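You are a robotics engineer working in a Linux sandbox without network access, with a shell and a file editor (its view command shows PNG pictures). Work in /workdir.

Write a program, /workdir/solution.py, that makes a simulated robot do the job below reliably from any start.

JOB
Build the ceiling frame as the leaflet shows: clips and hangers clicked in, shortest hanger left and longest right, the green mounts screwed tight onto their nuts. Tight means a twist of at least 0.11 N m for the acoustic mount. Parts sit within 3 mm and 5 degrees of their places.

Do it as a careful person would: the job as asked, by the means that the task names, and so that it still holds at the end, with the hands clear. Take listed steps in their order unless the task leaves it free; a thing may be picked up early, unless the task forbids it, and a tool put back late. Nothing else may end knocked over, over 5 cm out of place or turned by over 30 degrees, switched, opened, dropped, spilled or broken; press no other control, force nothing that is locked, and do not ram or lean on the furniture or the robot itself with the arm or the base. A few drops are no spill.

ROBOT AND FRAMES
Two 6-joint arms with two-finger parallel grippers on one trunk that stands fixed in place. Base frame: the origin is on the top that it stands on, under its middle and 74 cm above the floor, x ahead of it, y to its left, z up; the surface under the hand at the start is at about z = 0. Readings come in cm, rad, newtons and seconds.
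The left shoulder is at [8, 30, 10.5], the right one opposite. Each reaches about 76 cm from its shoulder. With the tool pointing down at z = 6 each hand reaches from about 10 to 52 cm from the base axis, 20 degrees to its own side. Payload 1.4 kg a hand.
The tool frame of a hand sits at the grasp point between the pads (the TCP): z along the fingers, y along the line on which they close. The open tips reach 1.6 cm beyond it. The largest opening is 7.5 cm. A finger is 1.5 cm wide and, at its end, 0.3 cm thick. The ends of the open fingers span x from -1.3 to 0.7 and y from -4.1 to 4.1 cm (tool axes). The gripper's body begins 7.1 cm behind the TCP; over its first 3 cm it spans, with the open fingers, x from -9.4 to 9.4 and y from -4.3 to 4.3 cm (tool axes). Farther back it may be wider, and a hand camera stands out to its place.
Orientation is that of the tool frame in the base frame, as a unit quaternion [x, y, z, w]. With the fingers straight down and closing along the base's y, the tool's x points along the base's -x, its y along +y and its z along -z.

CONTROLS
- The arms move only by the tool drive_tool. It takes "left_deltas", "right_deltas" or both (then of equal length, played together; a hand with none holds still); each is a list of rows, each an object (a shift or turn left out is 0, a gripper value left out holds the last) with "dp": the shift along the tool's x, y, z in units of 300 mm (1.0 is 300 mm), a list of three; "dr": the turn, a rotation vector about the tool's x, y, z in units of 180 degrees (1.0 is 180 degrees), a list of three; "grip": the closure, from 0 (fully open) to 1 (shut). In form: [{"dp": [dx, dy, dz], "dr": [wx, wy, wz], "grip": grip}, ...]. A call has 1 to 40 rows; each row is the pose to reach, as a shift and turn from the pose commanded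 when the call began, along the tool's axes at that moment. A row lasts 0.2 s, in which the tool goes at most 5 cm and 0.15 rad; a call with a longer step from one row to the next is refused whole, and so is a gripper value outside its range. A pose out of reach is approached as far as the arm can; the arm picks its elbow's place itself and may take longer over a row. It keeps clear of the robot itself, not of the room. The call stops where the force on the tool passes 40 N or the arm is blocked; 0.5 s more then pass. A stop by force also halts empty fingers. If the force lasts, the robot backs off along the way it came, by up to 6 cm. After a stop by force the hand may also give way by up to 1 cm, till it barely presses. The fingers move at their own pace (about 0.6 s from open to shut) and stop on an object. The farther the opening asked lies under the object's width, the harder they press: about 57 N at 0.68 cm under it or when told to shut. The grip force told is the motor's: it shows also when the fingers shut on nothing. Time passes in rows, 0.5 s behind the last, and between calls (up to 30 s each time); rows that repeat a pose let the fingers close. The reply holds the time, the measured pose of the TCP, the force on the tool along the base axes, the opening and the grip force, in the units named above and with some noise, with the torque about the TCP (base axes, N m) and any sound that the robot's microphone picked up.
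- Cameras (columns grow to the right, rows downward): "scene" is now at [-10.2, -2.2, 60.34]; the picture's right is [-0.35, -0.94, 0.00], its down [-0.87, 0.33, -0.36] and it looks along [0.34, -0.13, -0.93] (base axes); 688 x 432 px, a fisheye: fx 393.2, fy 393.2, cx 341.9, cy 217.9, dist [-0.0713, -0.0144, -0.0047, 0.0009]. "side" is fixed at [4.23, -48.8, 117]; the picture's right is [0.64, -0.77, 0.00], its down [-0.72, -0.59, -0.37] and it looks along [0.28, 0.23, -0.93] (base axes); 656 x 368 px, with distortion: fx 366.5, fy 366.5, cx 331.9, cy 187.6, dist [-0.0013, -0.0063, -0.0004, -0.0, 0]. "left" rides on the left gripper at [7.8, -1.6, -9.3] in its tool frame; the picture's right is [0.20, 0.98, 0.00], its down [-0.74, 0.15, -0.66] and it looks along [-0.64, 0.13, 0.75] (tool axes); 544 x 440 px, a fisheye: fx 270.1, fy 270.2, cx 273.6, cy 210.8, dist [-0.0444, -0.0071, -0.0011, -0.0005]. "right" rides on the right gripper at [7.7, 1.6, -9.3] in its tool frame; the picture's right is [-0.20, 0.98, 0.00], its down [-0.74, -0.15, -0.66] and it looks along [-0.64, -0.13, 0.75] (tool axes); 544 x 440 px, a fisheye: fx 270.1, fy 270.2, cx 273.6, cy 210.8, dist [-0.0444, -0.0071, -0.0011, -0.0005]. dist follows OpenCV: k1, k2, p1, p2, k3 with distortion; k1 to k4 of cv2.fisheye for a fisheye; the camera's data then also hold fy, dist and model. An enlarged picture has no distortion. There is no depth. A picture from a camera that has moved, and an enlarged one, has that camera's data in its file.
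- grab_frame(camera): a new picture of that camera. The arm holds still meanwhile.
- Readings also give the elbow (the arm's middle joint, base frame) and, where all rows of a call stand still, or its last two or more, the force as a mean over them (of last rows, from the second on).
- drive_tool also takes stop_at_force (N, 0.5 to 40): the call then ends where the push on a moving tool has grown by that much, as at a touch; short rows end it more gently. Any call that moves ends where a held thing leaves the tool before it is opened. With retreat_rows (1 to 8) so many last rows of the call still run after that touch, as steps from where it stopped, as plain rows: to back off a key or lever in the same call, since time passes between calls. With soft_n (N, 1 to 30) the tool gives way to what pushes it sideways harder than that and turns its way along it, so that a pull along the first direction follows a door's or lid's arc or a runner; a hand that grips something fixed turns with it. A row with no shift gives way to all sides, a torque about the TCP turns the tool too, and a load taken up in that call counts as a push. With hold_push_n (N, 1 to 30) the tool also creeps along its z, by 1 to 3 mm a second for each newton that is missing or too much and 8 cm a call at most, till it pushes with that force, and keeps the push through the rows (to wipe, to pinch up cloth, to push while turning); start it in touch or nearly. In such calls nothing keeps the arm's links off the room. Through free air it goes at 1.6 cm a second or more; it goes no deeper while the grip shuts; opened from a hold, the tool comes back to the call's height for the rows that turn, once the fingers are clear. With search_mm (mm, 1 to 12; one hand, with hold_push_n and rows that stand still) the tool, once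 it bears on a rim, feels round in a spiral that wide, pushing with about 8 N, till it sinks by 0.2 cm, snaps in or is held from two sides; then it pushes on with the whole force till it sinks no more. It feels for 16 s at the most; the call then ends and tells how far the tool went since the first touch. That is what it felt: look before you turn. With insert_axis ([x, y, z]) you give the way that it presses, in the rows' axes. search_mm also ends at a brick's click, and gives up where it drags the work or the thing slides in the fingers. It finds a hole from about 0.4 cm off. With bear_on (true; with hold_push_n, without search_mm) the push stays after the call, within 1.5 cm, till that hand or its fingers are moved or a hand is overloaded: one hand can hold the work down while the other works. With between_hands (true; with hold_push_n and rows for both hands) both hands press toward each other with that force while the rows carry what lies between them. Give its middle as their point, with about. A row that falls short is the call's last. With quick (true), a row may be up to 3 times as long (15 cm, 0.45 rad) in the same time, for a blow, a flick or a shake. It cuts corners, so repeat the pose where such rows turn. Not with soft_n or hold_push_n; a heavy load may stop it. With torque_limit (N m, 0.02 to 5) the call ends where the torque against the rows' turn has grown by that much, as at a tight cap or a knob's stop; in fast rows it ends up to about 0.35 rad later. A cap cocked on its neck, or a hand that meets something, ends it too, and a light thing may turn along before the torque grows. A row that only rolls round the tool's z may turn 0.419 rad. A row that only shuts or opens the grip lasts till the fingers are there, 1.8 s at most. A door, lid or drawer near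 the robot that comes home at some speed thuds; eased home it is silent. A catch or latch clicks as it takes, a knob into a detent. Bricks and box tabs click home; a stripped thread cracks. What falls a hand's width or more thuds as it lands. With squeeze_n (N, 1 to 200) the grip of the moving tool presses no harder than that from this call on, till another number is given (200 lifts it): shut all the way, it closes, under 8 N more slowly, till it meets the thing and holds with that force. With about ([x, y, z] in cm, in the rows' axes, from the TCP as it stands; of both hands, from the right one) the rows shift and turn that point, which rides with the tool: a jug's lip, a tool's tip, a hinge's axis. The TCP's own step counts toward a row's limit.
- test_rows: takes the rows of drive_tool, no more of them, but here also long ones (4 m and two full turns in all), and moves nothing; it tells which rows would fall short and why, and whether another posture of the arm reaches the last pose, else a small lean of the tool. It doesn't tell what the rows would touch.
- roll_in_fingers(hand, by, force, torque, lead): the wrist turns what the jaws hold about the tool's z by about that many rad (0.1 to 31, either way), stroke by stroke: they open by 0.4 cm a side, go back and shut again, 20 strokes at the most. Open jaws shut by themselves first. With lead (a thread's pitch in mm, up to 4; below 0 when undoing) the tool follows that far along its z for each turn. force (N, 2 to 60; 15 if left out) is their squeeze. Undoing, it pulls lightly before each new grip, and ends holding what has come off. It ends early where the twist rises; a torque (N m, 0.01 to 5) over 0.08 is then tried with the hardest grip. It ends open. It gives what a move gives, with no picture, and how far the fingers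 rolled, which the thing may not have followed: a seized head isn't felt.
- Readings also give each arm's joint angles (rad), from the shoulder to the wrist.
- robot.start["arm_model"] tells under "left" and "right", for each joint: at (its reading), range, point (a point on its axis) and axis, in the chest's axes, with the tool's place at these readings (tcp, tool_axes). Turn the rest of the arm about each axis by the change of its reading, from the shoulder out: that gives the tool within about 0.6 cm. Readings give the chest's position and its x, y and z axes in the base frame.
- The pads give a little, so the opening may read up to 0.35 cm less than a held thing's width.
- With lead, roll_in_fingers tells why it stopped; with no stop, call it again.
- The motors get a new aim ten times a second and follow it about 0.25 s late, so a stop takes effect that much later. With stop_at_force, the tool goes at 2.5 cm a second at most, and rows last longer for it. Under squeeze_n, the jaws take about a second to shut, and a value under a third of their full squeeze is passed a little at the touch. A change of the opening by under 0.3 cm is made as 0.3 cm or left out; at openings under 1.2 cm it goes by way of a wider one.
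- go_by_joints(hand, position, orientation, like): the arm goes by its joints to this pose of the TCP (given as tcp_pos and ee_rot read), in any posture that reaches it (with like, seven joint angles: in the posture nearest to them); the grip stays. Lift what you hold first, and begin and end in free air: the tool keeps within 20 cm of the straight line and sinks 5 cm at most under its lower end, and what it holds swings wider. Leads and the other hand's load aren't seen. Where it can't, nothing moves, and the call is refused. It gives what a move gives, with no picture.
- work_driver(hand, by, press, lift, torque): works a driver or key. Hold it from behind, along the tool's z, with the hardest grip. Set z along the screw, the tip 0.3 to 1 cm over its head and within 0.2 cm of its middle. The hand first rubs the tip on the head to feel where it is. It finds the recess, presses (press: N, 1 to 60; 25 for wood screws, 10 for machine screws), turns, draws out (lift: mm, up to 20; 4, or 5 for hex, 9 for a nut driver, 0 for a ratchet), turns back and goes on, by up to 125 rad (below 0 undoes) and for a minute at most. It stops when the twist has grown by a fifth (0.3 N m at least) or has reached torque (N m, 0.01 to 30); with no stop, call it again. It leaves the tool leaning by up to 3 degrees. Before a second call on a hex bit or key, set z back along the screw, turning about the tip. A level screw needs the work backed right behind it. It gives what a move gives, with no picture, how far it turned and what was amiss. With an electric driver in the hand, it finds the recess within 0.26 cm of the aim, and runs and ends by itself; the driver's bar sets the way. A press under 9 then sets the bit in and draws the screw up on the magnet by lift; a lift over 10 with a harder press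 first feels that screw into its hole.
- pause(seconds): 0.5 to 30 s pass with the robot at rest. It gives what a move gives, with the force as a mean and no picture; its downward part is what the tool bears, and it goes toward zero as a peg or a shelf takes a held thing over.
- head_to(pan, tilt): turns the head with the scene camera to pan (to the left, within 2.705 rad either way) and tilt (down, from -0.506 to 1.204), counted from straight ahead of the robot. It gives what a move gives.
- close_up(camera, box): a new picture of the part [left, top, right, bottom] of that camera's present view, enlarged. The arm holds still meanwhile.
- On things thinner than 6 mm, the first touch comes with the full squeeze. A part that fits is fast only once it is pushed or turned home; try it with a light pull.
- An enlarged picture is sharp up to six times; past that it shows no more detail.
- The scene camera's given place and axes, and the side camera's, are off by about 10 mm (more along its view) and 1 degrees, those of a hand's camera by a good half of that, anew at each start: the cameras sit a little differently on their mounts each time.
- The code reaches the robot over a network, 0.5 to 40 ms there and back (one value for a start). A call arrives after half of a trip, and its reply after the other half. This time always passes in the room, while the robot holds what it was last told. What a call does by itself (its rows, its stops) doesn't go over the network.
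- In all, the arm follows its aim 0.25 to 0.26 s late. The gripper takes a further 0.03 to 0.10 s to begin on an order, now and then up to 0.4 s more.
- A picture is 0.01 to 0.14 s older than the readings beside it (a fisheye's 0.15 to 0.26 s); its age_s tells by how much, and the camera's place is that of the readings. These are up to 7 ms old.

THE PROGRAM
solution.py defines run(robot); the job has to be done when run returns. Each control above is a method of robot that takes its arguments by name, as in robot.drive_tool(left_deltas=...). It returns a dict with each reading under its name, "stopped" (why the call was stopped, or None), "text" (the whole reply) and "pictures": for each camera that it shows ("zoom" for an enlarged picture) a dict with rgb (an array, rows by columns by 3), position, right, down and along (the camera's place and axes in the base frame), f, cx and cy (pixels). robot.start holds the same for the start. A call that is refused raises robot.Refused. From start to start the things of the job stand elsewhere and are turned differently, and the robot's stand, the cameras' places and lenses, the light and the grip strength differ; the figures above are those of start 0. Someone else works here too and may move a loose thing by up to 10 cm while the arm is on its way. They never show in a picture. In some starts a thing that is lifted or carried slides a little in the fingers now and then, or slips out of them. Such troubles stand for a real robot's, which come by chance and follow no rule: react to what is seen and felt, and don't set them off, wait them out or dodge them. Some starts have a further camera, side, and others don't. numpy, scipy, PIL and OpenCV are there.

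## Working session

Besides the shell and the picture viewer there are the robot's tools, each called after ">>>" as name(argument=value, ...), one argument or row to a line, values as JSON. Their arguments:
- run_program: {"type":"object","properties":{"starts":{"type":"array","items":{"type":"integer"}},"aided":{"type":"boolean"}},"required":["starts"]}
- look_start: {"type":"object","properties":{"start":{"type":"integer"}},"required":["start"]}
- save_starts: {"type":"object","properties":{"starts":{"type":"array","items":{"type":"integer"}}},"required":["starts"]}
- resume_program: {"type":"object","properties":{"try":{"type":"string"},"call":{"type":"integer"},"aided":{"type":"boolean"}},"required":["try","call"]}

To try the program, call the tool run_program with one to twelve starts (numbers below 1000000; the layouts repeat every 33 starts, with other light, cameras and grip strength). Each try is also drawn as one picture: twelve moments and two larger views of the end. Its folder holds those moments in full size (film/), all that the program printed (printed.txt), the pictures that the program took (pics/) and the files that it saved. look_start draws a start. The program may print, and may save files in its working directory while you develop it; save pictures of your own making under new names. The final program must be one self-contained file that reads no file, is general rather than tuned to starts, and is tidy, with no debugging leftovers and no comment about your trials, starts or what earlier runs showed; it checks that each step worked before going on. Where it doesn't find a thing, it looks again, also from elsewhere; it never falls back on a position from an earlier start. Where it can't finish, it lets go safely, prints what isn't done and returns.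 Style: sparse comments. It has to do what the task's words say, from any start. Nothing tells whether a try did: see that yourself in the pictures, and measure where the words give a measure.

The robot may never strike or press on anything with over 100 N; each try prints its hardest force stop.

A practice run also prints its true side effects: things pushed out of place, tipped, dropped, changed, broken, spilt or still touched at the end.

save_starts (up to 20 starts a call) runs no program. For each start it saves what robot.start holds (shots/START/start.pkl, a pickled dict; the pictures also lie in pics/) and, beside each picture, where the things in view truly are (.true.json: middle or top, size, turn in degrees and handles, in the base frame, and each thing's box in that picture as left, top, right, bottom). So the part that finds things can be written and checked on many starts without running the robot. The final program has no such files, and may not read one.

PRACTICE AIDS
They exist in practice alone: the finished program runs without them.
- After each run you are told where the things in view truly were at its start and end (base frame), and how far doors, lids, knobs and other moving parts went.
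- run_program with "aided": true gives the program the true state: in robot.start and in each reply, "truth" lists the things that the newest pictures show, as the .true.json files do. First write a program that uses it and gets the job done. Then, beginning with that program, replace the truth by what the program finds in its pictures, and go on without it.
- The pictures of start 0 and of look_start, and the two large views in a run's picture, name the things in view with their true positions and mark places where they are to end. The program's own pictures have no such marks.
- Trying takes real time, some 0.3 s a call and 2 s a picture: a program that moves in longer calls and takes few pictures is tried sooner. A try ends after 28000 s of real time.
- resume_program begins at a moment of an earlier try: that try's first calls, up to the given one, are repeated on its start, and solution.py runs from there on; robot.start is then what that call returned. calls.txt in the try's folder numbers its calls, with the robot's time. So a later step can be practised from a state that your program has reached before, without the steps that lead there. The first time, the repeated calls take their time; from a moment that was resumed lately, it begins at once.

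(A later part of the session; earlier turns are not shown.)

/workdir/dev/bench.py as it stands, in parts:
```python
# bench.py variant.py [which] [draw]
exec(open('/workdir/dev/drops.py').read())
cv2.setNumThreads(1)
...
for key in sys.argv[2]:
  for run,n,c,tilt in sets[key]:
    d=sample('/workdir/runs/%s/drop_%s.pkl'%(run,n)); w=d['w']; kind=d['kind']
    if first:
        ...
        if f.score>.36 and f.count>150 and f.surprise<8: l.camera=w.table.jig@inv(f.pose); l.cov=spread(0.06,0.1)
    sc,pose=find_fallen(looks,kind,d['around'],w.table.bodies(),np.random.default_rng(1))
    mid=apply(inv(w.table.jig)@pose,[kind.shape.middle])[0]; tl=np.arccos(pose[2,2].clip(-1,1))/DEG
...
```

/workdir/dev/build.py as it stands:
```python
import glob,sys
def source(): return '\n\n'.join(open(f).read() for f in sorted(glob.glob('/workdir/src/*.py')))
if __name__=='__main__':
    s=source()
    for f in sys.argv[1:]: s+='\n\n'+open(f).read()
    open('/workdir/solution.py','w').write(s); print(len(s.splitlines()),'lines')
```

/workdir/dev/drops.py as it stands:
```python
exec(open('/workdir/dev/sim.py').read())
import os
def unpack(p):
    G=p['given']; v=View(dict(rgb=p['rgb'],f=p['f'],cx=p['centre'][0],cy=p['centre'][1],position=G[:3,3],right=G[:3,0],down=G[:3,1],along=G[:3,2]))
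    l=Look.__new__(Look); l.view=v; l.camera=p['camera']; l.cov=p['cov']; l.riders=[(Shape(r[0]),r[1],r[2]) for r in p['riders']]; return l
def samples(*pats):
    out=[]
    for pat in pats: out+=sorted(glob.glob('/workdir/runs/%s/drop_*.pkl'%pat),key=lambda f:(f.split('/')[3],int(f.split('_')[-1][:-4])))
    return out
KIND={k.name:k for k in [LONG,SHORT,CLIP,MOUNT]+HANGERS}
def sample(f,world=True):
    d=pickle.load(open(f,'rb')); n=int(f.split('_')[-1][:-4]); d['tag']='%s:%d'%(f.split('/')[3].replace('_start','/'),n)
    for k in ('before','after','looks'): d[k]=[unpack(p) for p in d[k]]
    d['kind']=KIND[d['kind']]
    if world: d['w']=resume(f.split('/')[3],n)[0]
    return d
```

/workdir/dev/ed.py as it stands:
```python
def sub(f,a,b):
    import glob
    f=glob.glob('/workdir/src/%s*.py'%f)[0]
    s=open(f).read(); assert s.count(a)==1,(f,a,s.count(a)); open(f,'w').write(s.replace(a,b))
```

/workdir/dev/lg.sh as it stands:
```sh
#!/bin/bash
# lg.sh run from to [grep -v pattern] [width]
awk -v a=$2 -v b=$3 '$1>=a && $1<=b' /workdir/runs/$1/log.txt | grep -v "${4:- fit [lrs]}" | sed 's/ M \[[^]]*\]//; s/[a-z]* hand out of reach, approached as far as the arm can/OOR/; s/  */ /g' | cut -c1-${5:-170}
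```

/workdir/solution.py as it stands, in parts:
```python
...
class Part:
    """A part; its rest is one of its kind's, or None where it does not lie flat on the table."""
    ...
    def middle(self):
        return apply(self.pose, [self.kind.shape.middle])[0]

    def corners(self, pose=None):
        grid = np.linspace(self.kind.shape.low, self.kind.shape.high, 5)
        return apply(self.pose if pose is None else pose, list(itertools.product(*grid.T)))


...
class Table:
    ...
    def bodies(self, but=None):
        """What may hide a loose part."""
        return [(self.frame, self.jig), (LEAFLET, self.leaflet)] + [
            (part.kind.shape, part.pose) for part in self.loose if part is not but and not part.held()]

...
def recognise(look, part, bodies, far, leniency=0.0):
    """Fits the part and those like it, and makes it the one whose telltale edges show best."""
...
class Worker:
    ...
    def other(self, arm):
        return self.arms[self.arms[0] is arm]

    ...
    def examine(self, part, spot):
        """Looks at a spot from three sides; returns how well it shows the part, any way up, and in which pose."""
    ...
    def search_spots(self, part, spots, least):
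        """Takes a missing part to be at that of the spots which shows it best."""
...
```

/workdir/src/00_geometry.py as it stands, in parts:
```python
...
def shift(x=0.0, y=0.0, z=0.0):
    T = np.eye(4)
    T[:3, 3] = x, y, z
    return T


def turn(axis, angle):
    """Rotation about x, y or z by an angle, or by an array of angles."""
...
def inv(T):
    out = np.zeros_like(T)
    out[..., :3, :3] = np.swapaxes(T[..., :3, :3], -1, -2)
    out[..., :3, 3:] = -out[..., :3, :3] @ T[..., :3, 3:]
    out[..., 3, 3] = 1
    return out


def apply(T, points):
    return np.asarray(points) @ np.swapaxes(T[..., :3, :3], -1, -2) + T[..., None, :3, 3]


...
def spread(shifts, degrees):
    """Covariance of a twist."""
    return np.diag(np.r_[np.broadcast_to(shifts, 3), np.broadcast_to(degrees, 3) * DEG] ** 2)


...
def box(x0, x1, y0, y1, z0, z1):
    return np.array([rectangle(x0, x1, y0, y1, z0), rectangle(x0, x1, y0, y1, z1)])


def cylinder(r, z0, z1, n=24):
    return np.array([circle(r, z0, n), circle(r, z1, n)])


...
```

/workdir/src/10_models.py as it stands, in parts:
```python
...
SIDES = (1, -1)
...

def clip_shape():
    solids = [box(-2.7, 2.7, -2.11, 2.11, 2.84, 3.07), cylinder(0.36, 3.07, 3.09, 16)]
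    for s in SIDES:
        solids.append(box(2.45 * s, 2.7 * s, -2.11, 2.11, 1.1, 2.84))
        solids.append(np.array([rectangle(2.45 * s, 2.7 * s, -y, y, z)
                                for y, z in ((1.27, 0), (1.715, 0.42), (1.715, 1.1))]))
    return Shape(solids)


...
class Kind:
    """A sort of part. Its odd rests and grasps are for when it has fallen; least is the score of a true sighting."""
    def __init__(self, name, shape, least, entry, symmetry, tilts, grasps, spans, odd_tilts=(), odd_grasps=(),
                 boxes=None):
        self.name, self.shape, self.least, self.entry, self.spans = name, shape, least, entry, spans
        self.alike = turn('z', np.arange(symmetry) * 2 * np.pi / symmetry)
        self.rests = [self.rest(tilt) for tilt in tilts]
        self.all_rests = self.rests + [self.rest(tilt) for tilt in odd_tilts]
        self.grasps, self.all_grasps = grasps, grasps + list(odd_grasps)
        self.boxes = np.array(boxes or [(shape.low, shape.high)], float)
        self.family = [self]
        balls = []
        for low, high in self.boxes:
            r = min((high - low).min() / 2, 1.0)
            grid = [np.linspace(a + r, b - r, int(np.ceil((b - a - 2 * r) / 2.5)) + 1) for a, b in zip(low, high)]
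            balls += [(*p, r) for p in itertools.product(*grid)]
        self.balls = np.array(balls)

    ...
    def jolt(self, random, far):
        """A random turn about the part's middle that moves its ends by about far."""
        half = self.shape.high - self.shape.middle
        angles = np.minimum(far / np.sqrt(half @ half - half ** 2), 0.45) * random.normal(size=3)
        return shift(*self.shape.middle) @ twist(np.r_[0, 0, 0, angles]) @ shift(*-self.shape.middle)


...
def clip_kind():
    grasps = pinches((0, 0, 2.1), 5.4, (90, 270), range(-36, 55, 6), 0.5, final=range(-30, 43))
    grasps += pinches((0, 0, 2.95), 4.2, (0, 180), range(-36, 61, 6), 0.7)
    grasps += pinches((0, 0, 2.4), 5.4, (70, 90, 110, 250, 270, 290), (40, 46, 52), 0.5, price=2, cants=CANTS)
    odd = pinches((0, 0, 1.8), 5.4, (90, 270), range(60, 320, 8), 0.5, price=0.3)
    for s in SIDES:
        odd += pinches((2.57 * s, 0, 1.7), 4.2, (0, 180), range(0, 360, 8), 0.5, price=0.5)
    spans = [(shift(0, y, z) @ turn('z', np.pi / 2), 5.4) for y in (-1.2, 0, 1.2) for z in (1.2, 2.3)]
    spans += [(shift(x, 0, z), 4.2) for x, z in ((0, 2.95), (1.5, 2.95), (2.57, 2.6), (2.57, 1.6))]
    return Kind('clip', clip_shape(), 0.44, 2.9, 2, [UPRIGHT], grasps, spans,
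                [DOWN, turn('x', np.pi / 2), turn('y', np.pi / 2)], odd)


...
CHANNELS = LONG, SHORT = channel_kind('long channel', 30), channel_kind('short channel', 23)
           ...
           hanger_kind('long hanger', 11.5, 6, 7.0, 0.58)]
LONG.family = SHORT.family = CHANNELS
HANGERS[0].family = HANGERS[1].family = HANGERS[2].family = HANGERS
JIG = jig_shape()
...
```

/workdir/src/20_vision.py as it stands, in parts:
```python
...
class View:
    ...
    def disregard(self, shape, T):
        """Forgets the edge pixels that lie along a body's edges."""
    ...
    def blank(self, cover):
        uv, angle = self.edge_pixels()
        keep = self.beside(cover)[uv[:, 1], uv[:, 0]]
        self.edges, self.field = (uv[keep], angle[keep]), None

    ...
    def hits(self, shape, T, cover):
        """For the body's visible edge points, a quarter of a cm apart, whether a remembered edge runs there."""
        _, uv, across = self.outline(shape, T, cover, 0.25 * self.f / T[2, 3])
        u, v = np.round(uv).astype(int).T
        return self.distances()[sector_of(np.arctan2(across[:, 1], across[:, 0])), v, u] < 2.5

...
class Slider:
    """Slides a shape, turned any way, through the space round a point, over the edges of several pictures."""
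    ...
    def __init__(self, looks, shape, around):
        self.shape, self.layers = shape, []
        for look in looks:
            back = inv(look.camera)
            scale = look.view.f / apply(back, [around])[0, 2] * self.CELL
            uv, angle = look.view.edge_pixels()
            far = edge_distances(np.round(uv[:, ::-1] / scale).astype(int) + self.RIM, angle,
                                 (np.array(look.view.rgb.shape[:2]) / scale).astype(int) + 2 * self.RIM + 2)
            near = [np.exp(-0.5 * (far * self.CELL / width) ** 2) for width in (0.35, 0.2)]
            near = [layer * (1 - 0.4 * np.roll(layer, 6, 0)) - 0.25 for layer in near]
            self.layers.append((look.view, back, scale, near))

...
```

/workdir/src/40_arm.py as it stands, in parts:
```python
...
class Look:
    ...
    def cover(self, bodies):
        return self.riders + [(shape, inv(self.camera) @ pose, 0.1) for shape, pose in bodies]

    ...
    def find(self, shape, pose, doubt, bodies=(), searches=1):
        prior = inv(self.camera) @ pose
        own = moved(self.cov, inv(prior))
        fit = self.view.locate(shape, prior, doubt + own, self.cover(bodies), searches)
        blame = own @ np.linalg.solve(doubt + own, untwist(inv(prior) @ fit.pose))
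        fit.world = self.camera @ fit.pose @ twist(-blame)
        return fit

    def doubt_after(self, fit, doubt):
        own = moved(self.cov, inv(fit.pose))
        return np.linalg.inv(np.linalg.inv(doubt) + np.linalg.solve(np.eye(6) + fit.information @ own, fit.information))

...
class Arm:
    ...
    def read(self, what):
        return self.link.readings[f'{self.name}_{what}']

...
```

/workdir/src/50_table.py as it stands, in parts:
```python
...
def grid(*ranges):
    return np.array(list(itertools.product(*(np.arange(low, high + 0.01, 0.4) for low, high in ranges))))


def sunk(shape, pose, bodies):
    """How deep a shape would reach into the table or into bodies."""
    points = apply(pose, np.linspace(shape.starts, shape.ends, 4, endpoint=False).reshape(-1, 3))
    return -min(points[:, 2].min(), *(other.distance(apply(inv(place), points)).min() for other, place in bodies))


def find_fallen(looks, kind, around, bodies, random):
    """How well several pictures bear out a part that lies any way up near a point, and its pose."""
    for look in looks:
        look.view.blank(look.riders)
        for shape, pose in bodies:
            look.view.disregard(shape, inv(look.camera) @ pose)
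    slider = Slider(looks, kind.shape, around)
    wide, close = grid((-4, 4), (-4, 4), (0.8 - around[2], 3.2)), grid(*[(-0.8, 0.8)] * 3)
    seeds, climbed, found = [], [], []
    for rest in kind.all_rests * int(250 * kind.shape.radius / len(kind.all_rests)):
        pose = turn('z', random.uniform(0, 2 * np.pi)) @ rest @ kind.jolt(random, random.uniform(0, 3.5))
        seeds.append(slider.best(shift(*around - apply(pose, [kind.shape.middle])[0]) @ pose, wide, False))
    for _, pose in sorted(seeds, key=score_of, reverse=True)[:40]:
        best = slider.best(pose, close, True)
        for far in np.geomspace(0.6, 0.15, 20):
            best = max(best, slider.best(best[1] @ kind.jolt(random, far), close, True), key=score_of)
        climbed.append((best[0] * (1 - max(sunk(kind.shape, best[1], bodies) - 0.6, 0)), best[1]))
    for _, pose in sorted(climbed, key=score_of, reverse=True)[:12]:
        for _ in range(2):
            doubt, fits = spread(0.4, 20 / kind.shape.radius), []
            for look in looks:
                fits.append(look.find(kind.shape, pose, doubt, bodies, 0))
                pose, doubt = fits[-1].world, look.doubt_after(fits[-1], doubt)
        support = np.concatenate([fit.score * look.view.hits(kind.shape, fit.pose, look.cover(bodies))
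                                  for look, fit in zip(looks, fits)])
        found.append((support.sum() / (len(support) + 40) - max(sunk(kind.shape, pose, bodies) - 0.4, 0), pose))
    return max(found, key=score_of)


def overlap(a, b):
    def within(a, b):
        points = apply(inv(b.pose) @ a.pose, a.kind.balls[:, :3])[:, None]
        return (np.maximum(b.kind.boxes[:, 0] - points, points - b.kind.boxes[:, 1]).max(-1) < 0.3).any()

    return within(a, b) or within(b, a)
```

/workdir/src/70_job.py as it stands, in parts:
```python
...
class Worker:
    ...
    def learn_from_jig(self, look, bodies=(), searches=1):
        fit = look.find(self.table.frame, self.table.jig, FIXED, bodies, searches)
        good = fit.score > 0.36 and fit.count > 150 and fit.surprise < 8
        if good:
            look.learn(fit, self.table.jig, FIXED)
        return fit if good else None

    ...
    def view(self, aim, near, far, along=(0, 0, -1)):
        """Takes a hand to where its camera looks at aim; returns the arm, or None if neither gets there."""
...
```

View /workdir/out/m.png

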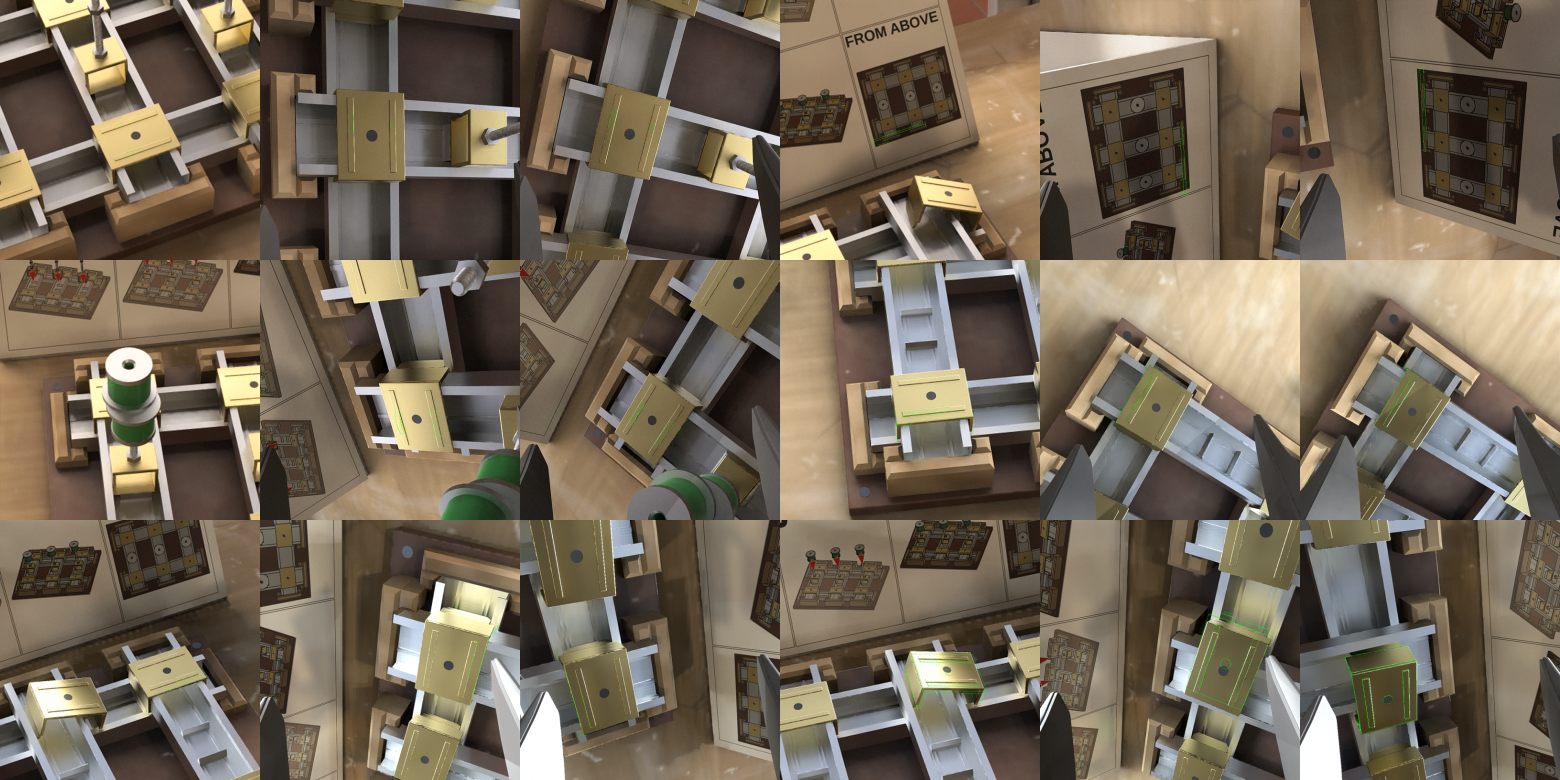

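```bash
cd /workdir; cp -r src /tmp/src_bak5; cat > /tmp/e.py <<'E'
import sys; sys.path.insert(0,'/workdir/dev')
from ed import sub
sub('20',"""            near = [layer * (1 - 0.4 * np.roll(layer, 6, 0)) - 0.25 for layer in near]
""","""            near = [layer - cv2.GaussianBlur(layer.mean(0), (0, 0), 3) - 0.15 for layer in near]
""")
sub('10',"""def clip_shape():
    solids = [box(-2.7, 2.7, -2.11, 2.11, 2.84, 3.07), cylinder(0.36, 3.07, 3.09, 16)]
""","""def clip_shape(ribs):
    solids = [box(-2.7, 2.7, -2.11, 2.11, 2.84, 3.07), cylinder(0.36, 3.07, 3.09, 16)]
    solids += [box(-2.23, 2.23, 1.14 * s, 1.52 * s, 3.07, 3.12) for s in SIDES if ribs]
""")
sub('10',"Kind('clip', clip_shape(), 0.44","Kind('clip', clip_shape(False), 0.44")
sub('10',"        self.family = [self]\n","        self.family, self.detailed = [self], shape\n")
sub('10',"LONG.family = SHORT.family = CHANNELS\n","CLIP.detailed = clip_shape(True)\nLONG.family = SHORT.family = CHANNELS\n")
s=open('/workdir/src/50_table.py').read()
a=s.index('def find_fallen'); b=s.index('def overlap')
s=s[:a]+'''def support(looks, shape, pose, bodies):
    """Fits a shape in several pictures; returns the share of its edges that they bear out, and its pose."""
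    for _ in range(2):
        doubt, fits = spread(0.3, 15 / shape.radius), []
        for look in looks:
            fits.append(look.find(shape, pose, doubt, bodies, 0))
            pose, doubt = fits[-1].world, look.doubt_after(fits[-1], doubt)
    shown, whole = (np.concatenate([fit.score * look.view.hits(shape, fit.pose, look.cover(cover))
                                    for look, fit in zip(looks, fits)]) for cover in (bodies, ()))
    return shown.sum() / (max(len(shown), 0.8 * len(whole)) + 40) - max(sunk(shape, pose, bodies) - 0.4, 0), pose


def find_fallen(looks, kind, around, bodies, random):
    """How well several pictures, the closest first, bear out a part that lies any way up near a point; its pose."""
    for look in looks:
        look.view.blank(look.riders)
        for shape, pose in bodies:
            look.view.disregard(shape, inv(look.camera) @ pose)
    shape, seeds, climbed = kind.detailed, [], []
    slider = Slider(looks, shape, around)
    wide, close = grid((-4, 4), (-4, 4), (0.8 - around[2], 3.2)), grid(*[(-0.8, 0.8)] * 3)
    for rest in kind.all_rests * int(250 * shape.radius / len(kind.all_rests)):
        pose = turn('z', random.uniform(0, 2 * np.pi)) @ rest @ kind.jolt(random, random.uniform(0, 3.5))
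        seeds.append(slider.best(shift(*around - apply(pose, [shape.middle])[0]) @ pose, wide, False))
    for _, pose in sorted(seeds, key=score_of, reverse=True)[:40]:
        best = slider.best(pose, close, True)
        for far in np.geomspace(0.6, 0.15, 20):
            best = max(best, slider.best(best[1] @ kind.jolt(random, far), close, True), key=score_of)
        climbed.append((best[0] * (1 - max(sunk(shape, best[1], bodies) - 0.6, 0)), best[1]))
    return max((support(looks, shape, pose, bodies) for _, pose in sorted(climbed, key=score_of, reverse=True)[:12]),
               key=score_of)


'''+s[b:]
open('/workdir/src/50_table.py','w').write(s)
sub('70',"""        for look in looks:
            self.learn_from_jig(look)
        return find_fallen(looks, part.kind""","""        for look in looks:
            if fit := self.learn_from_jig(look):
                look.camera, look.cov = self.table.jig @ inv(fit.pose), spread(0.06, 0.1)
        return find_fallen(looks[::-1], part.kind""")
E
python3 /tmp/e.py; sed -i "s/sc,pose=find_fallen(looks,/sc,pose=find_fallen(looks[::-1] if run.startswith('044') else looks,/" dev/bench.py; export OMP_NUM_THREADS=1 OPENBLAS_NUM_THREADS=1; (python3 dev/bench.py - p > out/b0.txt 2>&1 &  python3 dev/bench.py - on > out/b1.txt 2>&1; wait); cat out/b0.txt; echo; cat out/b1.txt
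```

```text
Traceback (most recent call last):
  File "/workdir/dev/bench.py", line 20, in <module>
    sc,pose=find_fallen(looks[::-1] if run.startswith('044') else looks,kind,d['around'],w.table.bodies(),np.random.default_rng(1))
                                       ^^^^^^^^^^^^^^
AttributeError: 'function' object has no attribute 'startswith'

Traceback (most recent call last):
  File "/workdir/dev/bench.py", line 20, in <module>
    sc,pose=find_fallen(looks[::-1] if run.startswith('044') else looks,kind,d['around'],w.table.bodies(),np.random.default_rng(1))
                                       ^^^^^^^^^^^^^^
AttributeError: 'function' object has no attribute 'startswith'
```

```bash
cd /workdir; sed -i "s/for run,n,c,tilt/for folder,n,c,tilt/; s/%(run,n)/%(folder,n)/; s/run.startswith/folder.startswith/" dev/bench.py; export OMP_NUM_THREADS=1 OPENBLAS_NUM_THREADS=1; (python3 dev/bench.py - p > out/b0.txt 2>&1 &  python3 dev/bench.py - on > out/b1.txt 2>&1; wait); cat out/b0.txt; echo; cat out/b1.txt; grep -h CHANGES runs/044*/log.txt | head -8 | cut -c1-220
```

```text
p 465:0.42 507:0.42 594:0.42 658:0.43 728:0.42 763:0.44 942:0.41 1064:0.42 476:0.40 484:0.42 508:0.39 614:0.38 712:0.40 867:0.41 776:0.39 1104:0.50 | t 9

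o 1539:0.36 1979:0.40 2029:0.47 1284:0.56 203:0.64 | t 25
n 2037:0.15 987:0.14 1106:0.13 1197:0.12 736:0.05 2021:0.12 2045:0.15 1547:0.12 662:0.26 1518:0.12 1630:0.15 1043:0.08 | t 8
 458  666.5 CHANGES [([43.0, -28.0, 4.0], 0.326), ([27.0, -38.0, 2.0], 0.034), ([50.0, -70.0, 2.0], 0.026), ([26.0, -6.0, 4.0], 0.01), ([27.0, -110.0, 2.0], 0.015)]
 587  949.6 CHANGES [([43.0, -28.0, 4.0], 0.37), ([31.0, -27.0, 4.0], 0.261), ([30.0, -17.0, 4.0], 0.206), ([41.0, -16.0, 4.0], 0.161), ([55.0, -23.0, 2.0], 0.064)]
 689 1236.6 CHANGES [([43.0, -28.0, 4.0], 0.335), ([41.0, -16.0, 4.0], 0.091), ([55.0, -23.0, 2.0], 0.062), ([71.0, -26.0, 2.0], 0.077), ([23.0, -34.0, 4.0], 0.056)]
 972 1769.2 CHANGES [([68.0, -36.0, 2.0], 0.163), ([54.0, -35.0, 2.0], 0.135), ([61.0, -23.0, 2.0], 0.13), ([85.0, -41.0, 2.0], 0.136), ([57.0, -12.0, 2.0], 0.067)]
1091 2009.1 CHANGES [([69.0, -36.0, 2.0], 0.174), ([62.0, -24.0, 2.0], 0.153), ([54.0, -35.0, 2.0], 0.139), ([73.0, -17.0, 2.0], 0.099), ([45.0, -6.0, 4.0], 0.101)]
1182 2241.4 CHANGES [([68.0, -36.0, 2.0], 0.157), ([54.0, -34.0, 2.0], 0.128), ([62.0, -23.0, 2.0], 0.116), ([84.0, -41.0, 2.0], 0.13), ([53.0, -12.0, 2.0], 0.058)]
1269 2460.7 CHANGES [([44.0, -29.0, 4.0], 0.33), ([31.0, -28.0, 4.0], 0.089), ([45.0, -18.0, 4.0], 0.139), ([68.0, -36.0, 2.0], 0.158), ([62.0, -23.0, 2.0], 0.12)]
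1532 2851.3 CHANGES [([37.0, -31.0, 4.0], 0.192), ([19.0, 33.0, 2.0], 0.063), ([97.0, 88.0, 2.0], 0.063)]
```

```bash
cd /workdir; dev/lg.sh 044_start18 942 972 'zzz' 150 | grep -v ' \. drive' | head -40
```

```text
 942 1714.6 fit scene pic 938 frame s 0.48 0.48 n 1816 p 410 sur 2.0 [ 0.05 -0.05 -0.04 0.06 0. -0.02]
 942 1714.6 fit right pic 940 frame s 0.58 0.58 n 1883 p 627 sur 3.3 [-0.27 -0.03 -0.2 -0.53 -0.1 0.44]
 942 1714.6 fit right pic 942 frame s 0.60 0.60 n 1456 p 513 sur 2.7 [ 0.09 -0.1 0.12 0.26 0.03 -0.29]
 942 1714.6 EXAM clip around [ 8. -13. 9.] score 0.08 at [ 8.2 -12.6 4.1] tilt 163 [([8.0, -13.0, 4.0], 22)]
 942 1714.6 > search_by_hand 
 945 1728.2 fit right pic 945 clip s 0.33 0.33 n 191 p 15 sur 1.5 [ 0.22 0.11 -0.01 -0.85 0.02 0.01]
 946 1728.2 fit right pic 946 clip s 0.42 0.42 n 190 p 32 sur 6.0 [ 0.68 -0.05 -0.09 -0.51 -4.06 0.17]
 946 1728.2 fit right pic 946 clip s 0.18 0.18 n 183 p -12 sur 0.6 [-0.09 0.07 -0.05 0.19 0.7 0. ]
 948 1731.5 fit right pic 948 clip s 0.40 0.40 n 373 p 58 sur 2.0 [ 0. -1.11 -0.56 -0.46 0.11 0.13]
 950 1733.2 fit right pic 950 clip s 0.47 0.47 n 409 p 89 sur 3.2 [-0.19 -0.15 -1.72 -0.71 -0.55 0.2 ]
 950 1733.2 KNOWN mmo(48,5) mmo(61,15) mmo(60,24) mha(50,32) lha(17,36) sha(38,39) ccl(54,-29) missing []
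 951 1734.7 HOP clip right [ 54.3 -29.3 2.7] lean 26 to [ 27.6 -51.2 6.3] lean 26 w 4.2 spot cost 13.0
 954 1741.9 > pick right clip 
 956 1745.0 fit right pic 956 clip s 0.35 0.35 n 350 p 36 sur 1.6 [ 0.22 -0.02 -0.08 0.27 -0.9 0.11]
 956 1745.0 fit right pic 956 clip s 0.52 0.52 n 195 p 52 sur 2.4 [ 0.02 1.75 -1.62 -0.41 0.38 -0.41]
 957 1746.9 HOP clip right [ 55.9 -31. 2.7] lean 30 to [ 54.2 -31.1 6.5] lean 30 w 4.2 rough spot cost 7.9
 957 1746.9 > pick right clip 
 959 1752.0 fit right pic 959 clip s 0.62 0.62 n 153 p 57 sur 2.2 [ 0.27 0.38 -0.26 0.23 -0.72 -0.52]
 959 1752.0 fit right pic 959 clip s 0.55 0.55 n 184 p 56 sur 0.8 [ 0.1 0.27 -0.06 0.33 -0.09 -0.38]
 961 1754.2 fit right pic 961 clip s 0.61 0.61 n 168 p 60 sur 1.9 [ 0.28 0.09 -0.02 0.24 -0.55 -0.39]
 961 1754.2 fit right pic 961 clip s 0.61 0.61 n 166 p 60 sur 1.9 [ 0.29 0.1 -0.04 0.39 -0.54 -0.31]
 967 1762.3 ! trouble in pick the clip is gone
 967 1762.3 PRINT Setback: the clip is gone
 968 1763.3 > survey clip
 968 1763.3 > search_by_change clip
 972 1769.2 CHANGES [([68.0, -36.0, 2.0], 0.163), ([54.0, -35.0, 2.0], 0.135), ([61.0, -23.0, 2.0], 0.13), ([85.0, -41.0, 2.0], 0.136), ([57.0, -12.0,
```

```bash
cd /workdir; cat > /tmp/e.py <<'E'
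import sys; sys.path.insert(0,'/workdir/dev')
from ed import sub
sub('50',"""    def on_top(self, points, margin=0.0):""","""    def has_room_for(self, part):
        \"\"\"Whether a part that seems to be there is neither a picture on the leaflet nor one that is known.\"\"\"
        x, y, _ = apply(inv(self.leaflet), [part.middle()])[0]
        twins = [other for other in self.loose + self.fitted if other.kind is part.kind and other is not part]
        return (x < -0.8 or abs(y) > 21.5) and all(np.linalg.norm(twin.middle() - part.middle()) > 1.5 for twin in twins)

    def on_top(self, points, margin=0.0):""")
sub('70',"""                        part.vague = not recognise(arm.look(part.corners(), 50), part, table.bodies(but=part), 0.6)
""","""                        fit = recognise(arm.look(part.corners(), 50), part, table.bodies(but=part), 0.6)
                        part.vague = not (fit and table.has_room_for(part))
""")
sub('70',"""        best = least, None
        for spot in spots:
            if best[0] < 0.4:
                best = max(best, self.examine(part, spot), key=score_of)
        if best[1] is not None:
""","""        best = least, None
        for spot in spots:
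            if best[0] < 0.35:
                score, pose = self.examine(part, spot)
                if score > best[0] and self.table.has_room_for(Part(part.kind, None, pose)):
                    best = score, pose
        if best[1] is not None:
""")
sub('70',"self.search_spots(hunt.part, [aim], 0.33)","self.search_spots(hunt.part, [aim], 0.3)")
E
python3 /tmp/e.py; python3 dev/build.py dev/debug.py exp/drop.py; python3 -c "import ast;ast.parse(open('/workdir/solution.py').read())"
```

```text
2295 lines
```

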